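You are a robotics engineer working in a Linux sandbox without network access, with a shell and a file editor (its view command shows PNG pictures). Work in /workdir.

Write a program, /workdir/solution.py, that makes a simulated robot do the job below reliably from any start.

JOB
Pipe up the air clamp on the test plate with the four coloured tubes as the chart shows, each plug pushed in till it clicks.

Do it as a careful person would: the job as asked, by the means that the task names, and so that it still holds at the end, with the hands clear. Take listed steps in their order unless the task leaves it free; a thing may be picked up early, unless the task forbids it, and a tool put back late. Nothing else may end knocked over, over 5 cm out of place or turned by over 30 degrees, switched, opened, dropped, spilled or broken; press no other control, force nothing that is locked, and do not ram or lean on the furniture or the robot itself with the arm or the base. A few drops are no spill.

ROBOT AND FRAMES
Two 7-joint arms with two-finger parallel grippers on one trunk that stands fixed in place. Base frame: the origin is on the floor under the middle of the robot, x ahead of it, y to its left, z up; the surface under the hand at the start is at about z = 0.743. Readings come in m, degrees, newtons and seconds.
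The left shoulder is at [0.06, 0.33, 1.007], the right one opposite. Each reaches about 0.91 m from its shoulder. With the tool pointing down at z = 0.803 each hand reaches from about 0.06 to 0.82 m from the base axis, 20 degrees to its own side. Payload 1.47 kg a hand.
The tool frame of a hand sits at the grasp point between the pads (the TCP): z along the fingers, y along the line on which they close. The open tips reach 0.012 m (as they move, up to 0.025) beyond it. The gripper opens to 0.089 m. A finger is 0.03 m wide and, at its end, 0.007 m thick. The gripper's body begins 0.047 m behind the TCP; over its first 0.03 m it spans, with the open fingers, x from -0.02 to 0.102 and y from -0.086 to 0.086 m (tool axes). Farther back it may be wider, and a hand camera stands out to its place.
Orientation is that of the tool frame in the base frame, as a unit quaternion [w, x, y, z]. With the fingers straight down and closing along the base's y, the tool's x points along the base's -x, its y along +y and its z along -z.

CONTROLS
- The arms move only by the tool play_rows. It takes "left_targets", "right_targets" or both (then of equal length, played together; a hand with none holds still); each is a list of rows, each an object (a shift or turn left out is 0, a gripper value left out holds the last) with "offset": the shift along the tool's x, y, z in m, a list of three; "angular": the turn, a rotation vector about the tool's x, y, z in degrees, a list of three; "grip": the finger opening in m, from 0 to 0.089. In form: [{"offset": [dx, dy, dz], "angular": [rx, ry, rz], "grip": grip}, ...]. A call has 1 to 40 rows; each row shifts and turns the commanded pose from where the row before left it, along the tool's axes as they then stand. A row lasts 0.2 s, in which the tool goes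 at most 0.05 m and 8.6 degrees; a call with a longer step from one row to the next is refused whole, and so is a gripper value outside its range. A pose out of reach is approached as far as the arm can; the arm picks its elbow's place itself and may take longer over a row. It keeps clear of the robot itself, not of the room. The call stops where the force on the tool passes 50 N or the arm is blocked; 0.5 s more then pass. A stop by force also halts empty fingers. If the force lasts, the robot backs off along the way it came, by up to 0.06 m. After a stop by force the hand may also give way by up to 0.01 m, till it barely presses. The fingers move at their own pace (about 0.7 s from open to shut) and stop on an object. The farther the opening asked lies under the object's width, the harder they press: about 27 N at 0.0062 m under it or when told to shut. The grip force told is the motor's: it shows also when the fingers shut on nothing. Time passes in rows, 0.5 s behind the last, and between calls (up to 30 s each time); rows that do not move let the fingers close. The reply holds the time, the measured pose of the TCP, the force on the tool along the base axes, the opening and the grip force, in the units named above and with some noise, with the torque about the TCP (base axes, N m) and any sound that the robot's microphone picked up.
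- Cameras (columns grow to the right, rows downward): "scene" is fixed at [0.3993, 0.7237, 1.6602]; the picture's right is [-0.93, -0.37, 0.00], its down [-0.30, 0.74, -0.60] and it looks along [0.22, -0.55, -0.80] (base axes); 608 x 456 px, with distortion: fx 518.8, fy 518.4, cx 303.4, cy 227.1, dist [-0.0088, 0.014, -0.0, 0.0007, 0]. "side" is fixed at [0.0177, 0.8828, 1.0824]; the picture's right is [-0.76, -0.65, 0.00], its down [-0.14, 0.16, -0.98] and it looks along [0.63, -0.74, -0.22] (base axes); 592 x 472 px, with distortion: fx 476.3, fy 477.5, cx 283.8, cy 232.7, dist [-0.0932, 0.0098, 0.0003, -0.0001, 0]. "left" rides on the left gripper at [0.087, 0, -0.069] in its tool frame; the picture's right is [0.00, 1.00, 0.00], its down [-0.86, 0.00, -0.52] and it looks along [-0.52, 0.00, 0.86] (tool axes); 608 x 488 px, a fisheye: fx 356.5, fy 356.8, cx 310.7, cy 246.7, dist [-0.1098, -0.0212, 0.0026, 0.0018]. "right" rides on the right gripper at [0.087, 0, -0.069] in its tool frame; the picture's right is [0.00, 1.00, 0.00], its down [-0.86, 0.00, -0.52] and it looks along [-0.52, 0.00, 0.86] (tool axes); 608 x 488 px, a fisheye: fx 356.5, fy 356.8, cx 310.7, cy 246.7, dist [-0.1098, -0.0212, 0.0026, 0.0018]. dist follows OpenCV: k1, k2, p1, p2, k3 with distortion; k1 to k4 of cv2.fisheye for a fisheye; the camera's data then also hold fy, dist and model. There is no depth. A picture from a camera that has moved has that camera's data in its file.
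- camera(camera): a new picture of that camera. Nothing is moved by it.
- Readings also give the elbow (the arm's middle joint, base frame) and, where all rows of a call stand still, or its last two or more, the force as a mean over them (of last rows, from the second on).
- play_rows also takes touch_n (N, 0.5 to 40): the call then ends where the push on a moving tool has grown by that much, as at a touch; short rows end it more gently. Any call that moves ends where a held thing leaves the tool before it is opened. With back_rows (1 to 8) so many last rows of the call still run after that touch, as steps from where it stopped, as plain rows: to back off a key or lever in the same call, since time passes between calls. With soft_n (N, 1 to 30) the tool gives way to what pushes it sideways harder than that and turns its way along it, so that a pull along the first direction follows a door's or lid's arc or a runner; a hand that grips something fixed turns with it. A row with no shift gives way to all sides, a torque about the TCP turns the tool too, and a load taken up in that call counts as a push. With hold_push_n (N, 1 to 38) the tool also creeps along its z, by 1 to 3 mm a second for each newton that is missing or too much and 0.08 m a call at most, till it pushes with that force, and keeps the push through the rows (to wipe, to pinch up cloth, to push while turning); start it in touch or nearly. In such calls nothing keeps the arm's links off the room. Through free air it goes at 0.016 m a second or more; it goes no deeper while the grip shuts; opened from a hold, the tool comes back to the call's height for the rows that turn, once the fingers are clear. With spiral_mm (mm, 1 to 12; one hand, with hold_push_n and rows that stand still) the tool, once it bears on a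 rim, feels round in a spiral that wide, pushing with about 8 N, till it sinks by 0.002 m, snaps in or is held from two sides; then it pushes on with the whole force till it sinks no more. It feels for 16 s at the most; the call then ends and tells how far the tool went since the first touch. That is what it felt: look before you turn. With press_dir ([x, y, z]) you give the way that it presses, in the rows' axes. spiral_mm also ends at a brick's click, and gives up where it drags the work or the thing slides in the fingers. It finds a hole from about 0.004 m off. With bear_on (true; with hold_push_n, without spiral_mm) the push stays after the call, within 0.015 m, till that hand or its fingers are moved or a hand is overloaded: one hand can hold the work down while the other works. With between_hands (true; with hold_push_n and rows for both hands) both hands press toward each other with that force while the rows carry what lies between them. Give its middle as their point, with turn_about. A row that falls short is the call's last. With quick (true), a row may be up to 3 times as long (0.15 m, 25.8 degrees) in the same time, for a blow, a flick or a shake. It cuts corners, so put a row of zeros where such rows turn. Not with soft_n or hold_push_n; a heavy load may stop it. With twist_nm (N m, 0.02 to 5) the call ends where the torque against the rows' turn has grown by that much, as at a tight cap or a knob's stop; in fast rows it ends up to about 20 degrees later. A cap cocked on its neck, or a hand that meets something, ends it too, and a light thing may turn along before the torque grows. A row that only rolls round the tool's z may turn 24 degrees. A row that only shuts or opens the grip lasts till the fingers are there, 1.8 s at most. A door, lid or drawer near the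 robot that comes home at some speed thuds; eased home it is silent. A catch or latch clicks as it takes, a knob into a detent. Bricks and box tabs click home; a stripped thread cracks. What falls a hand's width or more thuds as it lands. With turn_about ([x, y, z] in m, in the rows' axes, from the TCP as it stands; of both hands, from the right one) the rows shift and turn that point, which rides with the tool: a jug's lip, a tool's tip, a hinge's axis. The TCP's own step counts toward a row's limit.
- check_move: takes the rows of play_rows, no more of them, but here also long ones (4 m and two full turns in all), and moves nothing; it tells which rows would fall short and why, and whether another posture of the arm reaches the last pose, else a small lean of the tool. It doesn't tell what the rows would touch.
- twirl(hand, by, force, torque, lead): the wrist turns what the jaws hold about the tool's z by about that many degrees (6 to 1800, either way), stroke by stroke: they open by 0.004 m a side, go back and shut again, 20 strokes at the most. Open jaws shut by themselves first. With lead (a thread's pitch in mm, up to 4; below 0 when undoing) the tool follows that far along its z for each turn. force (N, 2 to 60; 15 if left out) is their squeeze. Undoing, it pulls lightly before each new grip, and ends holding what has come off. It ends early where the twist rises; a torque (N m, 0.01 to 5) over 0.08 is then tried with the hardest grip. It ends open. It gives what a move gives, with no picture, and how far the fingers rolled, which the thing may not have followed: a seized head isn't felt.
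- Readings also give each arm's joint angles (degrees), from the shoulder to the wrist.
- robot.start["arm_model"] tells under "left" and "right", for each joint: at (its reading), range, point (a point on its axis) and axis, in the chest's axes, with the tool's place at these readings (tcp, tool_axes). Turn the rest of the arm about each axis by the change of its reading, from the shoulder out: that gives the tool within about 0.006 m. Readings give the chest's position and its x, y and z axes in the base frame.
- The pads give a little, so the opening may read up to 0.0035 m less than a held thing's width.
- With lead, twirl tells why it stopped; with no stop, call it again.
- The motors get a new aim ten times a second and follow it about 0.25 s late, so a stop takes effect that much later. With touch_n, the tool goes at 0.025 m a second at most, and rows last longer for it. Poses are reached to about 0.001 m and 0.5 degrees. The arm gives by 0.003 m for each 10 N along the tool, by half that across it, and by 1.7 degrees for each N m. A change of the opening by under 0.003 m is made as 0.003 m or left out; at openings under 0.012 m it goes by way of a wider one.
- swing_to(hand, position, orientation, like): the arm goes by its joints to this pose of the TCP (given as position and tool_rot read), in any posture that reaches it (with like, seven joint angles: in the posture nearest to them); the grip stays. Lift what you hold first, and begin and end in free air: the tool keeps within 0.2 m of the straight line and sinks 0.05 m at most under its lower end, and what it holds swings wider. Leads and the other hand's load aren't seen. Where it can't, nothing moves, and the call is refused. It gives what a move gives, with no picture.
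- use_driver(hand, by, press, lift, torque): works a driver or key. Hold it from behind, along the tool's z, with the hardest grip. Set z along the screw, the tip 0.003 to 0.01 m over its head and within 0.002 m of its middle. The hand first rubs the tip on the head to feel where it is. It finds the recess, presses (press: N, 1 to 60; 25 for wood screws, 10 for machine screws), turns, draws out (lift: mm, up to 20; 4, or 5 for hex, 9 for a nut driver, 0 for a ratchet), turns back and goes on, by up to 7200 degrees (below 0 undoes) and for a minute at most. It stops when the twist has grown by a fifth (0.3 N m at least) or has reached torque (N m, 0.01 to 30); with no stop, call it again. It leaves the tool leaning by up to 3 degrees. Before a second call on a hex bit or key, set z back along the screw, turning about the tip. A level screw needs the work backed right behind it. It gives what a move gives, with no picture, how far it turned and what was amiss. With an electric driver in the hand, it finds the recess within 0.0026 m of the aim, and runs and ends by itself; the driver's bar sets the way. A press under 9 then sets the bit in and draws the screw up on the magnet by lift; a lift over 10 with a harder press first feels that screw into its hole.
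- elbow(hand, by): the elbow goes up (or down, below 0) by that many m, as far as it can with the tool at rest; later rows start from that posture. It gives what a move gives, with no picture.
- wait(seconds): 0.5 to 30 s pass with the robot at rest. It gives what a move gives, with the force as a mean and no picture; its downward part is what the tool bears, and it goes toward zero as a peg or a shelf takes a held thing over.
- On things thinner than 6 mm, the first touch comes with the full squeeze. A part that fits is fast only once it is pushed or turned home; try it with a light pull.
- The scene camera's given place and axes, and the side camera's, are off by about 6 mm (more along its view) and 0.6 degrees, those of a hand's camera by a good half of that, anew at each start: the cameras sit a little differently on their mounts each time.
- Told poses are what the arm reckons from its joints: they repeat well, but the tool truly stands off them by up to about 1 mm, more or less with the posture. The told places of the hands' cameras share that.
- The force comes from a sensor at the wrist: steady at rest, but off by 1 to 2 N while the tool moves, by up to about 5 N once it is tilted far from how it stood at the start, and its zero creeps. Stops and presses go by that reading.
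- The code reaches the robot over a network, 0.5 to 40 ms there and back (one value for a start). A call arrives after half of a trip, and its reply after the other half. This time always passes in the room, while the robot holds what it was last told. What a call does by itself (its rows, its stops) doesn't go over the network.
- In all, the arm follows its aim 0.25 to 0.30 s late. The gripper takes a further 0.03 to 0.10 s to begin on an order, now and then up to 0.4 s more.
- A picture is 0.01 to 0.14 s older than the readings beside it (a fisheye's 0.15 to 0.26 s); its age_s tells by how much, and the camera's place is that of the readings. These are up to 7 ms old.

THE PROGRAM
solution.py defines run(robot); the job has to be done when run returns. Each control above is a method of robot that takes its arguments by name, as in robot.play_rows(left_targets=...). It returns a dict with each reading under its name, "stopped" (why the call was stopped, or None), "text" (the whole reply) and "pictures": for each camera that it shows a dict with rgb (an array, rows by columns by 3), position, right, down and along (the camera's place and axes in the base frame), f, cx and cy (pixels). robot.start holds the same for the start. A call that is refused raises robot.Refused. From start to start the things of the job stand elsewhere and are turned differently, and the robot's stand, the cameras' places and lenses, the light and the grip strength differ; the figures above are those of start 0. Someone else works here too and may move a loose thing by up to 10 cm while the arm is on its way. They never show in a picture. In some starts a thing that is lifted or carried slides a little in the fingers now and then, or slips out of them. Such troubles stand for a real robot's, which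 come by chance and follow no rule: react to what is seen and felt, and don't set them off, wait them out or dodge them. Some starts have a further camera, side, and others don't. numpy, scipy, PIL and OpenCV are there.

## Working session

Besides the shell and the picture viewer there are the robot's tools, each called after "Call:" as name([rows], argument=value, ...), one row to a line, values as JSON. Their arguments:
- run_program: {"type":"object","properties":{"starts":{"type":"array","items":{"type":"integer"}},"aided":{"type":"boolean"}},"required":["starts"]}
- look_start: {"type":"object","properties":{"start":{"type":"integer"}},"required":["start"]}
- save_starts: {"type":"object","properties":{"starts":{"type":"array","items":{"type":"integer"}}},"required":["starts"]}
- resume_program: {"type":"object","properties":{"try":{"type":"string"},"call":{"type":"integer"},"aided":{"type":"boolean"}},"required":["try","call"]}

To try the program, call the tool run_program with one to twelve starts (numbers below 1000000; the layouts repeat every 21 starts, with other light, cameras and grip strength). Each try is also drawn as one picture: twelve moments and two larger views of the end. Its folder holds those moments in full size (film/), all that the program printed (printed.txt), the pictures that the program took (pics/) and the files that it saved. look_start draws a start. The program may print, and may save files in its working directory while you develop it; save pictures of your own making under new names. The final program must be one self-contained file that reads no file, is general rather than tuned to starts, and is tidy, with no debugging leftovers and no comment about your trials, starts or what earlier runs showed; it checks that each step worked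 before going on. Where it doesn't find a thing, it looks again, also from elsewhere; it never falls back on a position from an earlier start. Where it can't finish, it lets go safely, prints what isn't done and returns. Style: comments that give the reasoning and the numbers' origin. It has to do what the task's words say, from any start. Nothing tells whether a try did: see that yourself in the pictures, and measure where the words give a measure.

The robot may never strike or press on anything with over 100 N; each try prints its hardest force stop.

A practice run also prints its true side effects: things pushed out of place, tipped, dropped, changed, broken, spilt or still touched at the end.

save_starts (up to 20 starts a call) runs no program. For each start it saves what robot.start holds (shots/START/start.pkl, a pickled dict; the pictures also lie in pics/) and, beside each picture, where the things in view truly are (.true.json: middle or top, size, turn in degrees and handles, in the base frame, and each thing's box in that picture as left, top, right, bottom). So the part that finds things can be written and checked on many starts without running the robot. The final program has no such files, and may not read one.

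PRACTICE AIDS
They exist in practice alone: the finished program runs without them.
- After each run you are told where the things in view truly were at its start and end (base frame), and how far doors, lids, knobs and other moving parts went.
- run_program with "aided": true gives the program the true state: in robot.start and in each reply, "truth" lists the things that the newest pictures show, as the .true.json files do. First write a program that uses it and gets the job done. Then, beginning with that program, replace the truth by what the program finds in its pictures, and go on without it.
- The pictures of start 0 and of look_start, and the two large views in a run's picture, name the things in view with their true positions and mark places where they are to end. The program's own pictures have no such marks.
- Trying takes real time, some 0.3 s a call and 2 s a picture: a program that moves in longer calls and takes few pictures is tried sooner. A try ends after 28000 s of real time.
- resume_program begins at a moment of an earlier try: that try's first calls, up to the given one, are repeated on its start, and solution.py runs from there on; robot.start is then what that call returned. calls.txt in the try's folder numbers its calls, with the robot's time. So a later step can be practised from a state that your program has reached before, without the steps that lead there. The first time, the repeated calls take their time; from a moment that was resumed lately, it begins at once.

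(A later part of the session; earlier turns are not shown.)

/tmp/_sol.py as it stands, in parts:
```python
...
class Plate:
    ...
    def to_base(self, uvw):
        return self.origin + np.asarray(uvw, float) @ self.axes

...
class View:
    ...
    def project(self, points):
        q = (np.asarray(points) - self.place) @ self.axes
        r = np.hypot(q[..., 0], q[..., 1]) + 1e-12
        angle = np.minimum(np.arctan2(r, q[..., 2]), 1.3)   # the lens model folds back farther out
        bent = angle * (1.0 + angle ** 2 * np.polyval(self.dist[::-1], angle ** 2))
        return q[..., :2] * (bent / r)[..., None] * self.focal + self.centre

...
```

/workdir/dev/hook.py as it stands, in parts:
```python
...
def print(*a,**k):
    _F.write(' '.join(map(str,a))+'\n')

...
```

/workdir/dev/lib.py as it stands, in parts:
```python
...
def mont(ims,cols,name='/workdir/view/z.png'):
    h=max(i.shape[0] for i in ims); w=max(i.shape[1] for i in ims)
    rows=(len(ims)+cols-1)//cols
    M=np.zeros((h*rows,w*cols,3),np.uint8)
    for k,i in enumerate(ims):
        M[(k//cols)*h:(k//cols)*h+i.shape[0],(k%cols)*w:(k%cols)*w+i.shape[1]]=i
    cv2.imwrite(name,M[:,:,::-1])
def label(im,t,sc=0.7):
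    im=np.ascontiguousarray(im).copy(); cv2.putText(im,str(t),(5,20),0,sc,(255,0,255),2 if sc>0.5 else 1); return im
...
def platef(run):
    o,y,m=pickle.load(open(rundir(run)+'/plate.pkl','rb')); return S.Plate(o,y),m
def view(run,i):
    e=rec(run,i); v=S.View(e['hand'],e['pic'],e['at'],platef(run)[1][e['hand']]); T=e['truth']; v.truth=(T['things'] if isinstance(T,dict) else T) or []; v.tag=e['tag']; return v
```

View /workdir/view/z.png

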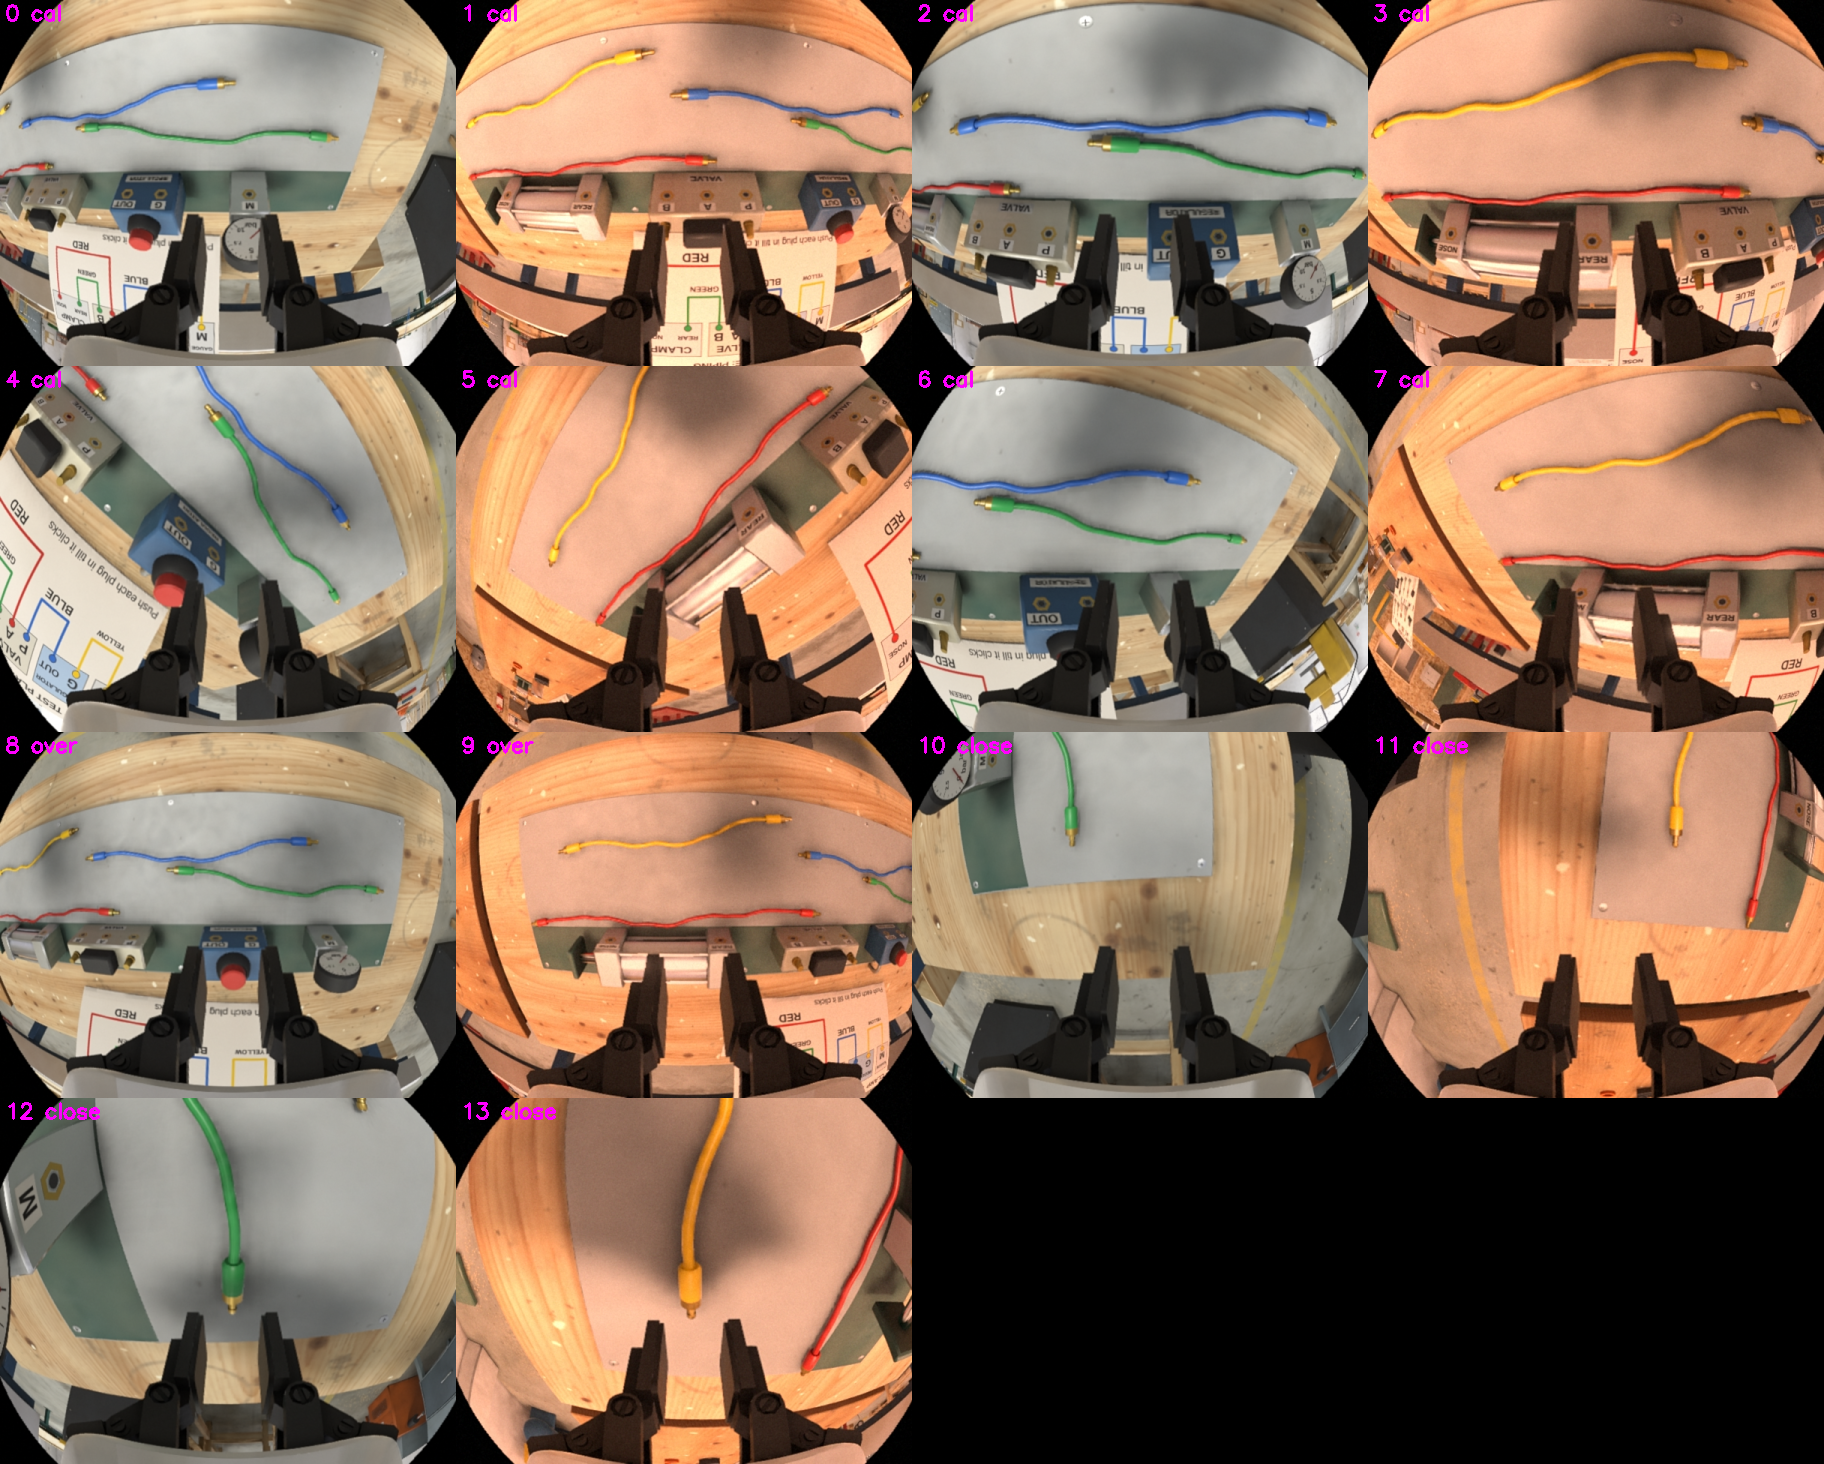

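Call:
run_program(starts=[43,44,46,47,51,52,56,58,59,62,50,53], aided=true)

```text
start 43: the program crashed; ended at 16 s after 19 calls; force stops 1, the hardest at 50 N; side effects: none; picture: runs/011_start43/film.png
truly, at the start (base frame, m): yellow air tube middle [0.504, -0.222, 0.75]; yellow plug middle [0.499, -0.065, 0.752], turned -1.0 degrees; yellow plug middle [0.487, -0.379, 0.752], turned 177.0 degrees; blue air tube middle [0.582, 0.233, 0.753]; blue plug middle [0.51, 0.378, 0.752], turned 24.0 degrees; blue plug middle [0.626, 0.078, 0.752], turned -161.0 degrees; red air tube middle [0.615, -0.213, 0.75]; red plug middle [0.564, 0.014, 0.752], turned 12.0 degrees; red plug middle [0.643, -0.443, 0.752], turned -175.0 degrees; green air tube middle [0.568, 0.234, 0.75]; green plug middle [0.619, 0.384, 0.752], turned -27.0 degrees; green plug middle [0.521, 0.083, 0.752], turned 171.0 degrees
truly, at the end (base frame, m): yellow air tube middle [0.504, -0.222, 0.75]; yellow plug middle [0.499, -0.065, 0.752], turned -1.0 degrees; yellow plug middle [0.487, -0.379, 0.752], turned 177.0 degrees; blue air tube middle [0.582, 0.233, 0.753]; blue plug middle [0.51, 0.378, 0.752], turned 24.0 degrees; blue plug middle [0.626, 0.078, 0.752], turned -161.0 degrees; red air tube middle [0.615, -0.213, 0.75]; red plug middle [0.564, 0.014, 0.752], turned 12.0 degrees; red plug middle [0.643, -0.443, 0.752], turned -175.0 degrees; green air tube middle [0.568, 0.234, 0.75]; green plug middle [0.619, 0.384, 0.752], turned -27.0 degrees; green plug middle [0.521, 0.083, 0.752], turned 171.0 degrees; piping chart middle [0.926, 0.09, 0.873], turned -92.0 degrees
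Traceback (most recent call last):
  File "solution.py", line 381, in run
    rig.look_from({h:[rig.wound(h,pose(P+[0,0,0.065]-0.01*heading(yaw),yaw,10))] for h,(P,yaw) in paths.items()})
    ~~~~~~~~~~~~~^^^^^^^^^^^^^^^^^^^^^^^^^^^^^^^^^^^^^^^^^^^^^^^^^^^^^^^^^^^^^^^^^^^^^^^^^^^^^^^^^^^^^^^^^^^^^^^^
  File "solution.py", line 302, in look_from
    self.go(paths, rest=2, **options)
    ~~~~~~~^^^^^^^^^^^^^^^^^^^^^^^^^^
  File "solution.py", line 282, in go
    raise Trouble("a move was stopped: " + reply["stopped"])
<run_path>.Trouble: a move was stopped: stopped in row 6 (left hand): the force on the tool passed its limit at 50 N (the readings are from after the stop); the commanded pose is now the measured one

start 44: the program ran to its end; ended at 16 s after 21 calls; force stops 0; side effects: none; picture: runs/011_start44/film.png
truly, at the start (base frame, m): yellow air tube middle [0.497, -0.234, 0.75]; yellow plug middle [0.486, -0.077, 0.752], turned 1.0 degrees; yellow plug middle [0.484, -0.391, 0.752], turned 179.0 degrees; blue air tube middle [0.555, 0.042, 0.75]; blue plug middle [0.547, 0.204, 0.752], turned 0.0 degrees; blue plug middle [0.542, -0.12, 0.752], turned 179.0 degrees; red air tube middle [0.627, -0.112, 0.75]; red plug middle [0.613, 0.12, 0.753], turned 7.0 degrees; red plug middle [0.618, -0.344, 0.753], turned 174.0 degrees; green air tube middle [0.58, 0.102, 0.75]; green plug middle [0.575, 0.26, 0.752], turned -3.0 degrees; green plug middle [0.573, -0.056, 0.752], turned -177.0 degrees
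truly, at the end (base frame, m): yellow air tube middle [0.497, -0.234, 0.75]; yellow plug middle [0.486, -0.077, 0.752], turned 1.0 degrees; yellow plug middle [0.484, -0.391, 0.752], turned 179.0 degrees; blue air tube middle [0.555, 0.042, 0.75]; blue plug middle [0.547, 0.204, 0.752], turned 0.0 degrees; blue plug middle [0.542, -0.12, 0.752], turned 179.0 degrees; red air tube middle [0.627, -0.112, 0.75]; red plug middle [0.613, 0.12, 0.753], turned 7.0 degrees; red plug middle [0.618, -0.344, 0.753], turned 174.0 degrees; green air tube middle [0.58, 0.102, 0.75]; green plug middle [0.575, 0.26, 0.752], turned -3.0 degrees; green plug middle [0.573, -0.056, 0.752], turned -177.0 degrees

start 46: the program ran to its end; ended at 16 s after 21 calls; force stops 0; side effects: none; picture: runs/011_start46/film.png
truly, at the start (base frame, m): yellow air tube middle [0.65, -0.177, 0.75]; yellow plug middle [0.638, -0.02, 0.752], turned 1.0 degrees; yellow plug middle [0.638, -0.334, 0.752], turned 179.0 degrees; blue air tube middle [0.639, 0.119, 0.755]; blue plug middle [0.802, 0.123, 0.753], turned -95.0 degrees; blue plug middle [0.476, 0.123, 0.747], turned 104.0 degrees; red air tube middle [0.58, -0.197, 0.75]; red plug middle [0.599, 0.035, 0.752], turned -6.0 degrees; red plug middle [0.538, -0.425, 0.752], turned 168.0 degrees; green air tube middle [0.566, 0.282, 0.75]; green plug middle [0.519, 0.432, 0.752], turned 12.0 degrees; green plug middle [0.598, 0.127, 0.752], turned -163.0 degrees
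truly, at the end (base frame, m): yellow air tube middle [0.65, -0.177, 0.75]; yellow plug middle [0.638, -0.02, 0.752], turned 1.0 degrees; yellow plug middle [0.638, -0.334, 0.752], turned 179.0 degrees; blue air tube middle [0.639, 0.119, 0.755]; blue plug middle [0.802, 0.123, 0.753], turned -95.0 degrees; blue plug middle [0.476, 0.123, 0.747], turned 104.0 degrees; red air tube middle [0.58, -0.197, 0.75]; red plug middle [0.599, 0.035, 0.752], turned -6.0 degrees; red plug middle [0.538, -0.425, 0.752], turned 168.0 degrees; green air tube middle [0.566, 0.282, 0.75]; green plug middle [0.519, 0.432, 0.752], turned 12.0 degrees; green plug middle [0.598, 0.127, 0.752], turned -163.0 degrees

start 47: the program ran to its end; ended at 20 s after 21 calls; force stops 0; side effects: none; picture: runs/011_start47/film.png
truly, at the start (base frame, m): yellow air tube middle [0.59, -0.149, 0.75]; yellow plug middle [0.592, 0.008, 0.752], turned -4.0 degrees; yellow plug middle [0.565, -0.304, 0.752], turned 174.0 degrees; blue air tube middle [0.745, 0.313, 0.75]; blue plug middle [0.882, 0.394, 0.747], turned 121.0 degrees; blue plug middle [0.638, 0.194, 0.752], turned -42.0 degrees; red air tube middle [0.616, -0.123, 0.75]; red plug middle [0.611, 0.109, 0.752], turned 0.0 degrees; red plug middle [0.597, -0.354, 0.752], turned 173.0 degrees; green air tube middle [0.654, 0.373, 0.751]; green plug middle [0.699, 0.523, 0.753], turned 167.0 degrees; green plug middle [0.633, 0.217, 0.752], turned -11.0 degrees
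truly, at the end (base frame, m): yellow air tube middle [0.59, -0.149, 0.75]; yellow plug middle [0.592, 0.008, 0.752], turned -4.0 degrees; yellow plug middle [0.565, -0.304, 0.752], turned 174.0 degrees; blue air tube middle [0.745, 0.313, 0.75]; blue plug middle [0.882, 0.394, 0.747], turned 121.0 degrees; blue plug middle [0.638, 0.194, 0.752], turned -42.0 degrees; red air tube middle [0.616, -0.123, 0.75]; red plug middle [0.611, 0.109, 0.752], turned 0.0 degrees; red plug middle [0.597, -0.354, 0.752], turned 173.0 degrees; green air tube middle [0.654, 0.373, 0.751]; green plug middle [0.699, 0.523, 0.753], turned 167.0 degrees; green plug middle [0.633, 0.217, 0.752], turned -11.0 degrees; piping chart middle [0.953, 0.129, 0.873], turned -90.0 degrees

start 51: the program ran to its end; ended at 25 s after 22 calls; force stops 0; side effects: none; picture: runs/011_start51/film.png
truly, at the start (base frame, m): yellow air tube middle [0.67, -0.353, 0.75]; yellow plug middle [0.661, -0.196, 0.752], turned 0.0 degrees; yellow plug middle [0.655, -0.51, 0.752], turned 178.0 degrees; blue air tube middle [0.599, -0.044, 0.75]; blue plug middle [0.595, 0.118, 0.752], turned -2.0 degrees; blue plug middle [0.579, -0.205, 0.752], turned 176.0 degrees; red air tube middle [0.651, -0.349, 0.75]; red plug middle [0.639, -0.117, 0.752], turned 2.0 degrees; red plug middle [0.64, -0.581, 0.752], turned 176.0 degrees; green air tube middle [0.611, 0.154, 0.75]; green plug middle [0.574, 0.307, 0.752], turned 10.0 degrees; green plug middle [0.625, -0.003, 0.752], turned -172.0 degrees
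truly, at the end (base frame, m): yellow air tube middle [0.67, -0.353, 0.75]; yellow plug middle [0.661, -0.196, 0.752], turned 0.0 degrees; yellow plug middle [0.655, -0.51, 0.752], turned 178.0 degrees; blue air tube middle [0.599, -0.044, 0.75]; blue plug middle [0.595, 0.118, 0.752], turned -2.0 degrees; blue plug middle [0.579, -0.205, 0.752], turned 176.0 degrees; red air tube middle [0.651, -0.349, 0.75]; red plug middle [0.639, -0.117, 0.752], turned 2.0 degrees; red plug middle [0.64, -0.581, 0.752], turned 176.0 degrees; green air tube middle [0.611, 0.154, 0.75]; green plug middle [0.574, 0.307, 0.752], turned 10.0 degrees; green plug middle [0.625, -0.003, 0.752], turned -172.0 degrees; piping chart middle [0.964, -0.118, 0.873], turned -94.0 degrees

start 52: the program ran to its end; ended at 19 s after 21 calls; force stops 0; side effects: none; picture: runs/011_start52/film.png
truly, at the start (base frame, m): yellow air tube middle [0.466, -0.292, 0.75]; yellow plug middle [0.477, -0.136, 0.752], turned -7.0 degrees; yellow plug middle [0.433, -0.446, 0.752], turned 171.0 degrees; blue air tube middle [0.429, 0.226, 0.752]; blue plug middle [0.272, 0.191, 0.734], turned -91.0 degrees; blue plug middle [0.584, 0.277, 0.753], turned 111.0 degrees; red air tube middle [0.511, -0.092, 0.75]; red plug middle [0.492, 0.14, 0.752], turned 3.0 degrees; red plug middle [0.515, -0.324, 0.752], turned -178.0 degrees; green air tube middle [0.587, 0.104, 0.75]; green plug middle [0.546, 0.255, 0.752], turned 13.0 degrees; green plug middle [0.599, -0.052, 0.752], turned -174.0 degrees
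truly, at the end (base frame, m): yellow air tube middle [0.466, -0.292, 0.75]; yellow plug middle [0.477, -0.136, 0.752], turned -7.0 degrees; yellow plug middle [0.433, -0.446, 0.752], turned 171.0 degrees; blue air tube middle [0.429, 0.226, 0.752]; blue plug middle [0.272, 0.191, 0.734], turned -91.0 degrees; blue plug middle [0.584, 0.277, 0.753], turned 111.0 degrees; red air tube middle [0.511, -0.092, 0.75]; red plug middle [0.492, 0.14, 0.752], turned 3.0 degrees; red plug middle [0.515, -0.324, 0.752], turned -178.0 degrees; green air tube middle [0.587, 0.104, 0.75]; green plug middle [0.546, 0.255, 0.752], turned 13.0 degrees; green plug middle [0.599, -0.052, 0.752], turned -174.0 degrees

start 56: the program ran to its end; ended at 16 s after 21 calls; force stops 0; side effects: none; picture: runs/011_start56/film.png
truly, at the start (base frame, m): yellow air tube middle [0.631, -0.166, 0.753]; yellow plug middle [0.656, -0.01, 0.752], turned -15.0 degrees; yellow plug middle [0.588, -0.318, 0.753], turned 169.0 degrees; blue air tube middle [0.577, 0.219, 0.75]; blue plug middle [0.577, 0.381, 0.752], turned -3.0 degrees; blue plug middle [0.554, 0.058, 0.752], turned 175.0 degrees; red air tube middle [0.651, -0.179, 0.75]; red plug middle [0.59, 0.044, 0.752], turned 20.0 degrees; red plug middle [0.674, -0.409, 0.752], turned 86.0 degrees; green air tube middle [0.676, 0.29, 0.75]; green plug middle [0.709, 0.443, 0.752], turned -15.0 degrees; green plug middle [0.622, 0.142, 0.752], turned 163.0 degrees
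truly, at the end (base frame, m): yellow air tube middle [0.631, -0.166, 0.753]; yellow plug middle [0.656, -0.01, 0.752], turned -15.0 degrees; yellow plug middle [0.588, -0.318, 0.753], turned 169.0 degrees; blue air tube middle [0.577, 0.219, 0.75]; blue plug middle [0.577, 0.381, 0.752], turned -3.0 degrees; blue plug middle [0.554, 0.058, 0.752], turned 175.0 degrees; red air tube middle [0.651, -0.179, 0.75]; red plug middle [0.59, 0.044, 0.752], turned 20.0 degrees; red plug middle [0.674, -0.409, 0.752], turned 86.0 degrees; green air tube middle [0.676, 0.29, 0.75]; green plug middle [0.709, 0.443, 0.752], turned -15.0 degrees; green plug middle [0.622, 0.142, 0.752], turned 163.0 degrees

start 58: the program ran to its end; ended at 17 s after 21 calls; force stops 0; side effects: none; picture: runs/011_start58/film.png
truly, at the start (base frame, m): yellow air tube middle [0.517, -0.146, 0.75]; yellow plug middle [0.43, -0.015, 0.746], turned 28.0 degrees; yellow plug middle [0.587, -0.287, 0.753], turned -113.0 degrees; blue air tube middle [0.601, 0.123, 0.75]; blue plug middle [0.537, 0.272, 0.752], turned 20.0 degrees; blue plug middle [0.643, -0.034, 0.752], turned -161.0 degrees; red air tube middle [0.55, -0.201, 0.75]; red plug middle [0.515, 0.027, 0.752], turned 17.0 degrees; red plug middle [0.54, -0.432, 0.752], turned 21.0 degrees; green air tube middle [0.693, 0.212, 0.75]; green plug middle [0.66, 0.365, 0.752], turned 10.0 degrees; green plug middle [0.7, 0.055, 0.752], turned -175.0 degrees
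truly, at the end (base frame, m): yellow air tube middle [0.517, -0.146, 0.75]; yellow plug middle [0.43, -0.015, 0.746], turned 28.0 degrees; yellow plug middle [0.587, -0.287, 0.753], turned -113.0 degrees; blue air tube middle [0.601, 0.123, 0.75]; blue plug middle [0.537, 0.272, 0.752], turned 20.0 degrees; blue plug middle [0.643, -0.034, 0.752], turned -161.0 degrees; red air tube middle [0.55, -0.201, 0.75]; red plug middle [0.515, 0.027, 0.752], turned 17.0 degrees; red plug middle [0.54, -0.432, 0.752], turned 21.0 degrees; green air tube middle [0.693, 0.212, 0.75]; green plug middle [0.66, 0.365, 0.752], turned 10.0 degrees; green plug middle [0.7, 0.055, 0.752], turned -175.0 degrees

start 59: the program ran to its end; ended at 18 s after 21 calls; force stops 0; side effects: none; picture: runs/011_start59/film.png
truly, at the start (base frame, m): yellow air tube middle [0.628, -0.204, 0.752]; yellow plug middle [0.653, -0.049, 0.759], turned -165.0 degrees; yellow plug middle [0.626, -0.361, 0.752], turned -6.0 degrees; blue air tube middle [0.618, 0.148, 0.75]; blue plug middle [0.645, 0.308, 0.752], turned -13.0 degrees; blue plug middle [0.575, -0.009, 0.752], turned 168.0 degrees; red air tube middle [0.683, -0.202, 0.75]; red plug middle [0.639, 0.025, 0.753], turned 21.0 degrees; red plug middle [0.698, -0.434, 0.752], turned -175.0 degrees; green air tube middle [0.657, 0.288, 0.756]; green plug middle [0.539, 0.391, 0.752], turned 51.0 degrees; green plug middle [0.792, 0.207, 0.752], turned -123.0 degrees; piping chart middle [0.93, 0.043, 0.873], turned -93.0 degrees
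truly, at the end (base frame, m): yellow air tube middle [0.628, -0.204, 0.752]; yellow plug middle [0.653, -0.049, 0.759], turned -165.0 degrees; yellow plug middle [0.626, -0.361, 0.752], turned -6.0 degrees; blue air tube middle [0.618, 0.148, 0.75]; blue plug middle [0.645, 0.308, 0.752], turned -13.0 degrees; blue plug middle [0.575, -0.009, 0.752], turned 168.0 degrees; red air tube middle [0.683, -0.202, 0.75]; red plug middle [0.639, 0.025, 0.753], turned 21.0 degrees; red plug middle [0.698, -0.434, 0.752], turned -175.0 degrees; green air tube middle [0.657, 0.288, 0.756]; green plug middle [0.539, 0.391, 0.752], turned 51.0 degrees

start 62: the program ran to its end; ended at 17 s after 21 calls; force stops 0; side effects: none; picture: runs/011_start62/film.png
truly, at the start (base frame, m): yellow air tube middle [0.639, -0.332, 0.752]; yellow plug middle [0.569, -0.193, 0.753], turned -117.0 degrees; yellow plug middle [0.672, -0.485, 0.752], turned 13.0 degrees; blue air tube middle [0.636, 0.019, 0.753]; blue plug middle [0.554, 0.157, 0.752], turned 29.0 degrees; blue plug middle [0.687, -0.135, 0.752], turned -159.0 degrees; red air tube middle [0.607, -0.313, 0.75]; red plug middle [0.571, -0.083, 0.752], turned 9.0 degrees; red plug middle [0.619, -0.545, 0.752], turned 176.0 degrees; green air tube middle [0.629, 0.116, 0.75]; green plug middle [0.605, 0.269, 0.752], turned 11.0 degrees; green plug middle [0.605, -0.036, 0.752], turned 167.0 degrees
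truly, at the end (base frame, m): yellow air tube middle [0.639, -0.332, 0.752]; yellow plug middle [0.569, -0.193, 0.753], turned -117.0 degrees; yellow plug middle [0.672, -0.485, 0.752], turned 13.0 degrees; blue air tube middle [0.636, 0.019, 0.753]; blue plug middle [0.554, 0.157, 0.752], turned 29.0 degrees; blue plug middle [0.687, -0.135, 0.752], turned -159.0 degrees; red air tube middle [0.607, -0.313, 0.75]; red plug middle [0.571, -0.083, 0.752], turned 9.0 degrees; red plug middle [0.619, -0.545, 0.752], turned 176.0 degrees; green air tube middle [0.629, 0.116, 0.75]; green plug middle [0.605, 0.269, 0.752], turned 11.0 degrees; green plug middle [0.605, -0.036, 0.752], turned 167.0 degrees

start 50: the program ran to its end; ended at 16 s after 21 calls; force stops 0; side effects: none; picture: runs/011_start50/film.png
truly, at the start (base frame, m): yellow air tube middle [0.557, -0.188, 0.753]; yellow plug middle [0.49, -0.044, 0.752], turned 18.0 degrees; yellow plug middle [0.616, -0.334, 0.752], turned -150.0 degrees; blue air tube middle [0.536, 0.297, 0.75]; blue plug middle [0.515, 0.458, 0.752], turned 4.0 degrees; blue plug middle [0.534, 0.135, 0.752], turned -178.0 degrees; red air tube middle [0.556, -0.159, 0.75]; red plug middle [0.577, 0.072, 0.752], turned -2.0 degrees; red plug middle [0.511, -0.386, 0.752], turned 172.0 degrees; green air tube middle [0.629, 0.288, 0.75]; green plug middle [0.624, 0.445, 0.752], turned -2.0 degrees; green plug middle [0.612, 0.132, 0.752], turned 177.0 degrees; piping chart middle [0.92, -0.04, 0.873], turned -87.0 degrees
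truly, at the end (base frame, m): yellow air tube middle [0.557, -0.188, 0.753]; yellow plug middle [0.49, -0.044, 0.752], turned 18.0 degrees; yellow plug middle [0.616, -0.334, 0.752], turned -150.0 degrees; blue air tube middle [0.536, 0.297, 0.75]; blue plug middle [0.515, 0.458, 0.752], turned 4.0 degrees; blue plug middle [0.534, 0.135, 0.752], turned -178.0 degrees; red air tube middle [0.556, -0.159, 0.75]; red plug middle [0.577, 0.072, 0.752], turned -2.0 degrees; red plug middle [0.511, -0.386, 0.752], turned 172.0 degrees; green air tube middle [0.629, 0.288, 0.75]; green plug middle [0.624, 0.445, 0.752], turned -2.0 degrees; green plug middle [0.612, 0.132, 0.752], turned 177.0 degrees; piping chart middle [0.92, -0.04, 0.873], turned -87.0 degrees

start 53: the program ran to its end; ended at 16 s after 21 calls; force stops 0; side effects: none; picture: runs/011_start53/film.png
truly, at the start (base frame, m): yellow air tube middle [0.473, -0.287, 0.75]; yellow plug middle [0.457, -0.131, 0.752], turned 3.0 degrees; yellow plug middle [0.467, -0.444, 0.752], turned -179.0 degrees; blue air tube middle [0.567, 0.214, 0.75]; blue plug middle [0.557, 0.376, 0.752], turned 0.0 degrees; blue plug middle [0.553, 0.053, 0.752], turned 178.0 degrees; red air tube middle [0.513, -0.238, 0.75]; red plug middle [0.496, -0.006, 0.752], turned 3.0 degrees; red plug middle [0.505, -0.469, 0.752], turned 176.0 degrees; green air tube middle [0.491, 0.131, 0.75]; green plug middle [0.502, 0.288, 0.752], turned -8.0 degrees; green plug middle [0.457, -0.022, 0.752], turned 171.0 degrees; piping chart middle [0.869, -0.082, 0.873], turned -88.0 degrees
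truly, at the end (base frame, m): yellow air tube middle [0.473, -0.287, 0.75]; yellow plug middle [0.457, -0.131, 0.752], turned 3.0 degrees; yellow plug middle [0.467, -0.444, 0.752], turned -179.0 degrees; blue air tube middle [0.567, 0.214, 0.75]; blue plug middle [0.557, 0.376, 0.752], turned 0.0 degrees; blue plug middle [0.553, 0.053, 0.752], turned 178.0 degrees; red air tube middle [0.513, -0.238, 0.75]; red plug middle [0.496, -0.006, 0.752], turned 3.0 degrees; red plug middle [0.505, -0.469, 0.752], turned 176.0 degrees; green air tube middle [0.491, 0.131, 0.75]; green plug middle [0.502, 0.288, 0.752], turned -8.0 degrees; green plug middle [0.457, -0.022, 0.752], turned 171.0 degrees
```

```bash
cd /workdir; grep -h "^plate" runs/011*/dbg.txt | sed 's/array//g' | cut -c1-250
```

```text
plate [0.6589 0.001  0.7892] -0.1 {'left': 21, 'right': 17} {'left': ([-0.0037, -0.005 ,  0.0055, -0.0007, -0.0023,  0.0002]), 'right': ([-0.0006, -0.0008, -0.0032,  0.0059, -0.0029, -0.0054])}
plate [ 0.6596 -0.0493  0.7899] 0.19 {'left': 19, 'right': 17} {'left': ([-0.0033,  0.001 ,  0.0008,  0.0024,  0.0017, -0.0015]), 'right': ([ 0.0018, -0.0011, -0.0001, -0.0057,  0.0003,  0.0005])}
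plate [ 0.7107 -0.0006  0.7907] -0.13 {'left': 17, 'right': 17} {'left': ([ 0.0003, -0.0006, -0.0045,  0.0016, -0.0007,  0.0015]), 'right': ([ 0.0002,  0.0033,  0.002 ,  0.0021,  0.0002, -0.0035])}
plate [0.7081 0.0497 0.7891] 0.07 {'left': 21, 'right': 16} {'left': ([-0.0019,  0.0021,  0.0082,  0.0026,  0.0014, -0.0034]), 'right': ([ 0.0025, -0.0027, -0.0022, -0.0031,  0.01  ,  0.004 ])}
plate [0.6604 0.0495 0.7904] 0.08 {'left': 13, 'right': 14} {'left': ([ 0.0041, -0.0006,  0.0043,  0.0024,  0.0043, -0.0094]), 'right': ([-0.0042,  0.0031, -0.0022,  0.0012, -0.0009,  0.0036])}
plate [ 0.7109 -0.1502  0.7902] 0.15 {'left': 18, 'right': 13} {'left': ([-0.0005,  0.0015, -0.0006, -0.0043, -0.0064,  0.0021]), 'right': ([-0.001 ,  0.0017, -0.0023, -0.0048,  0.0023,  0.0046])}
plate [ 0.6086 -0.0497  0.7906] 0.23 {'left': 19, 'right': 17} {'left': ([ 0.0018, -0.0026, -0.0008, -0.0026,  0.0013, -0.006 ]), 'right': ([ 0.0004, -0.0023, -0.0055, -0.0055, -0.0007, -0.0081])}
plate [ 0.6102 -0.0514  0.7911] 0.16 {'left': 16, 'right': 17} {'left': ([-0.0031,  0.0017,  0.008 ,  0.0043,  0.0146, -0.0024]), 'right': ([-0.0006,  0.0061, -0.0025,  0.0006, -0.0019, -0.0056])}
plate [0.7101 0.0003 0.7896] -0.08 {'left': 15, 'right': 17} {'left': ([ 0.0016,  0.0018,  0.0025, -0.0004, -0.0001, -0.001 ]), 'right': ([0.0021, 0.0014, 0.0043, 0.003 , 0.0066, 0.0045])}
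plate [0.7115 0.0002 0.7903] -0.07 {'left': 19, 'right': 17} {'left': ([-0.0007,  0.0013, -0.002 ,  0.004 , -0.0072, -0.0003]), 'right': ([ 0.0018,  0.0017,  0.0015, -0.0021, -0.0044, -0.0075])}
plate [ 0.7099 -0.049   0.7905] -0.15 {'left': 17, 'right': 15} {'left': ([ 0.0024, -0.0017,  0.0035, -0.002 , -0.001 ,  0.0006]), 'right': ([ 0.0003, -0.0008, -0.0016,  0.    ,  0.0026,  0.0057])}
plate [ 0.7087 -0.1494  0.7904] 0.18 {'left': 16, 'right': 14} {'left': ([ 0.001 ,  0.0027, -0.002 ,  0.005 , -0.0001,  0.0017]), 'right': ([ 0.0008,  0.0003, -0.0036,  0.0016,  0.0084,  0.0035])}
```

```bash
cd /workdir; tail -8 runs/011_start43/dbg.txt | cut -c1-420; ls runs/011_start43/film | head -20
```

```text
   [pic 8 left over t=10.6]
   [pic 9 right over t=10.6]
left green [0.619 0.384 0.752] 62.10272896905237
right yellow [ 0.487 -0.379  0.752] -90.0
   t14.0 play l [0.5759, 0.4526, 0.9303, 61.8, 0.1, -0.2] w0.0256 F[-0.1, 0.2, 0.1] J[121, -20, -129, 106, -17, 62, -119] r [0.4159, -0.4184, 0.9301, 269.8, -0.1, 0.1] w0.0256 F[0.2, 0.3, 0.1] J[34, -25, -45, 140, -20, 59, -87]  
   [pic 10 left close t=14.0]
   [pic 11 right close t=14.0]
   t15.7 play l [0.6088, 0.3856, 0.8302, 62.4, 8.2, 0.4] w0.0256 F[-0.1, 0.3, 0.1] J[138, -30, -137, 110, -37, 49, -96] r [0.4788, -0.3739, 0.8295, 270.1, 9.3, -0.9] w0.0256 F[0.0, 1.1, -0.3] J[43, 6, -45, 138, -8, 39, -86] stopped in row 6 (left hand): the force on the tool passed its limit at 50 N (th 
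00_0s.png
01_0s.png
02_6s.png
03_6s.png
04_6s.png
05_6s.png
06_14s.png
07_14s.png
08_14s.png
09_14s.png
10_16s.png
11_16s.png
```

View /workdir/runs/011_start43/film.png

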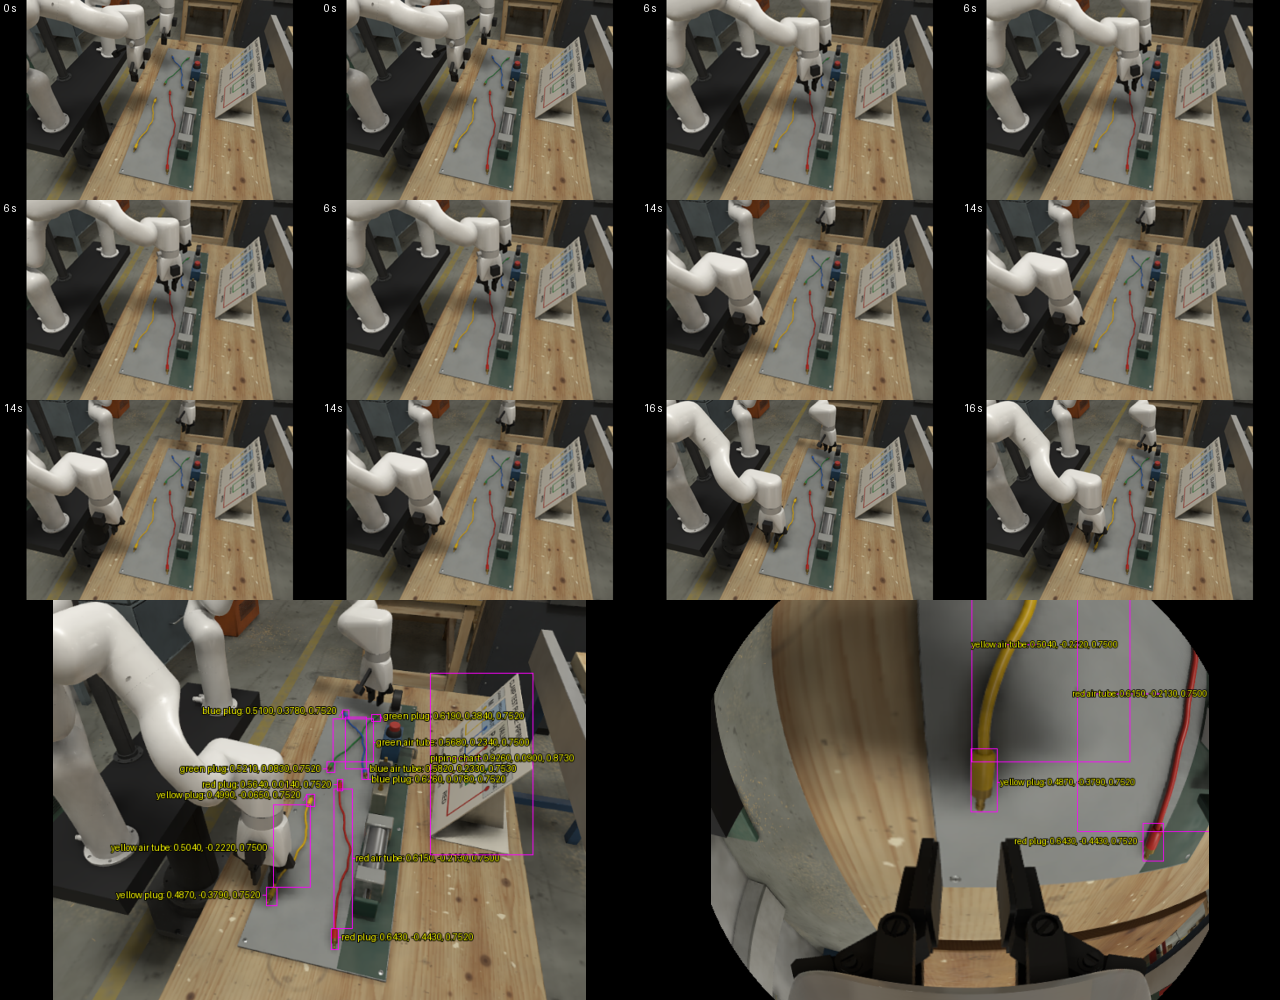

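```bash
cd /workdir; cat > dev/u2.py <<'E'
from lib import *
import matplotlib
E
python3 dev/u2.py 2>&1 | tail -1; cat > dev/u2.py <<'E'
from lib import *
runs=[42,57,43,44,46,47,51,52,56,58,59,62,50,53]
print([t for t in view(42,8).truth if 'tube' in t['name']][0])
def wb(v,pl):
    g=np.stack(np.meshgrid(np.arange(-0.19,-0.02,0.01),np.arange(-0.48,0.48,0.01),[-0.0445]),-1).reshape(-1,3)
    uv=v.project(pl.to_base(g)).round().astype(int); ok=(uv[:,0]>60)&(uv[:,0]<548)&(uv[:,1]>20)&(uv[:,1]<275)
    c=v.rgb[uv[ok,1],uv[ok,0]].astype(float); good=c.max(1)<250
    return np.median(c[good]/c[good].mean(1)[:,None],0),np.median(c.mean(1)),good.mean()
ims=[]
for r in runs:
    pl,m=platef(r)
    for i in (8,9):
        v=view(r,i); g,lv,fr=wb(v,pl)
        print(r,i,g,int(lv),round(fr,2),[int(wb(view(r,j),pl)[1]) for j in range(i%2,8,2)],wb(view(r,i-6),pl)[0])
        x=v.rgb.astype(np.float32)/g
        x=x[:330].reshape(-1,3); x=x[x.max(1)>50]
        s=x.sum(1); a=(x[:,0]-x[:,1])/s; b=(x[:,0]+x[:,1]-2*x[:,2])/s
        H=np.histogram2d(b,a,bins=200,range=[[-1.2,1.2],[-0.8,0.8]])[0][::-1]
        im=cv2.applyColorMap(np.clip(np.log1p(H)*60,0,255).astype(np.uint8),cv2.COLORMAP_INFERNO)[...,::-1]
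        im=cv2.resize(im,(260,260),interpolation=cv2.INTER_NEAREST).copy(); cv2.line(im,(130,0),(130,260),(60,60,60)); cv2.line(im,(0,130),(260,130),(60,60,60))
        ims.append(label(im,f'{r} {i}',0.5))
mont(ims,7)
E
cd dev; python3 u2.py
```

```text
ModuleNotFoundError: No module named 'matplotlib'
{'name': 'yellow air tube', 'centre': [0.646, -0.219, 0.753], 'corners': [[0.562, -0.107, 0.752], [0.562, -0.107, 0.752], [0.724, -0.335, 0.752], [0.724, -0.335, 0.752]], 'top_z': 0.755}
42 8 [0.9371 1.0054 1.0565] 135 1.0 [147, 138, 136, 149] [0.937  1.0068 1.0556]
42 9 [0.9624 0.9935 1.0446] 160 1.0 [153, 137, 155, 150] [0.962  0.9932 1.0442]
57 8 [1.012  1.0115 0.9762] 147 1.0 [184, 169, 160, 169] [1.0117 1.011  0.9762]
57 9 [1.2812 0.9462 0.7728] 162 0.98 [189, 175, 189, 184] [1.282  0.9467 0.7715]
43 8 [1.0081 1.0203 0.9708] 99 1.0 [113, 121, 93, 104] [1.0052 1.0205 0.9732]
43 9 [1.0118 1.0081 0.9803] 134 1.0 [157, 138, 138, 141] [1.0116 1.0078 0.9805]
44 8 [0.9926 1.0259 0.9812] 119 1.0 [137, 130, 110, 134] [0.9903 1.0265 0.9818]
44 9 [0.9938 1.0213 0.9849] 145 1.0 [155, 145, 158, 150] [0.9936 1.0216 0.9844]
46 8 [1.     0.9921 1.0078] 106 1.0 [128, 108, 101, 111] [1.     0.9934 1.0088]
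46 9 [0.9979 1.     1.0021] 153 1.0 [160, 159, 159, 155] [0.9981 1.     1.    ]
47 8 [0.9387 1.0026 1.0578] 134 1.0 [177, 147, 134, 157] [0.9387 1.0024 1.0581]
47 9 [0.9571 1.0022 1.0403] 149 1.0 [175, 161, 164, 156] [0.9578 1.0022 1.0394]
51 8 [0.9614 1.     1.0389] 147 1.0 [165, 158, 151, 175] [0.9625 1.     1.0377]
51 9 [0.9824 1.0022 1.0154] 134 1.0 [145, 141, 139, 135] [0.9845 1.0023 1.0133]
52 8 [0.9847 1.0093 1.0058] 135 1.0 [174, 161, 108, 149] [0.9837 1.0095 1.0059]
52 9 [0.9395 1.0113 1.0493] 147 1.0 [142, 138, 134, 149] [0.9375 1.0118 1.0506]
56 8 [0.9873 1.0126 1.    ] 131 1.0 [156, 145, 128, 149] [0.9865 1.0127 1.    ]
56 9 [0.9795 1.0118 1.0083] 148 1.0 [176, 146, 150, 154] [0.981  1.0118 1.0068]
58 8 [0.9679 1.0155 1.0159] 142 1.0 [178, 167, 157, 182] [0.9681 1.0154 1.0157]
58 9 [0.9703 1.0047 1.0245] 166 1.0 [176, 154, 174, 159] [0.9696 1.0044 1.0252]
59 8 [1.0029 1.0138 0.9833] 145 1.0 [168, 150, 148, 156] [1.003  1.0133 0.9828]
59 9 [1.0097 1.0137 0.9767] 159 1.0 [144, 134, 136, 143] [1.0121 1.0145 0.9737]
62 8 [0.9073 1.0019 1.0903] 148 1.0 [171, 161, 138, 158] [0.908  1.0019 1.0898]
62 9 [0.9449 1.     1.0545] 150 1.0 [168, 180, 157, 156] [0.9471 1.     1.0521]
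50 8 [1.0696 1.     0.9303] 148 1.0 [145, 145, 150, 143] [1.0678 1.     0.9317]
50 9 [1.0525 1.0106 0.9367] 153 1.0 [142, 148, 146, 131] [1.0523 1.0109 0.9368]
53 8 [0.9773 1.0085 1.0134] 133 1.0 [142, 136, 117, 122] [0.9764 1.0093 1.014 ]
53 9 [0.9906 1.0095 1.    ] 155 1.0 [146, 142, 141, 153] [0.9909 1.0094 0.9979]
```

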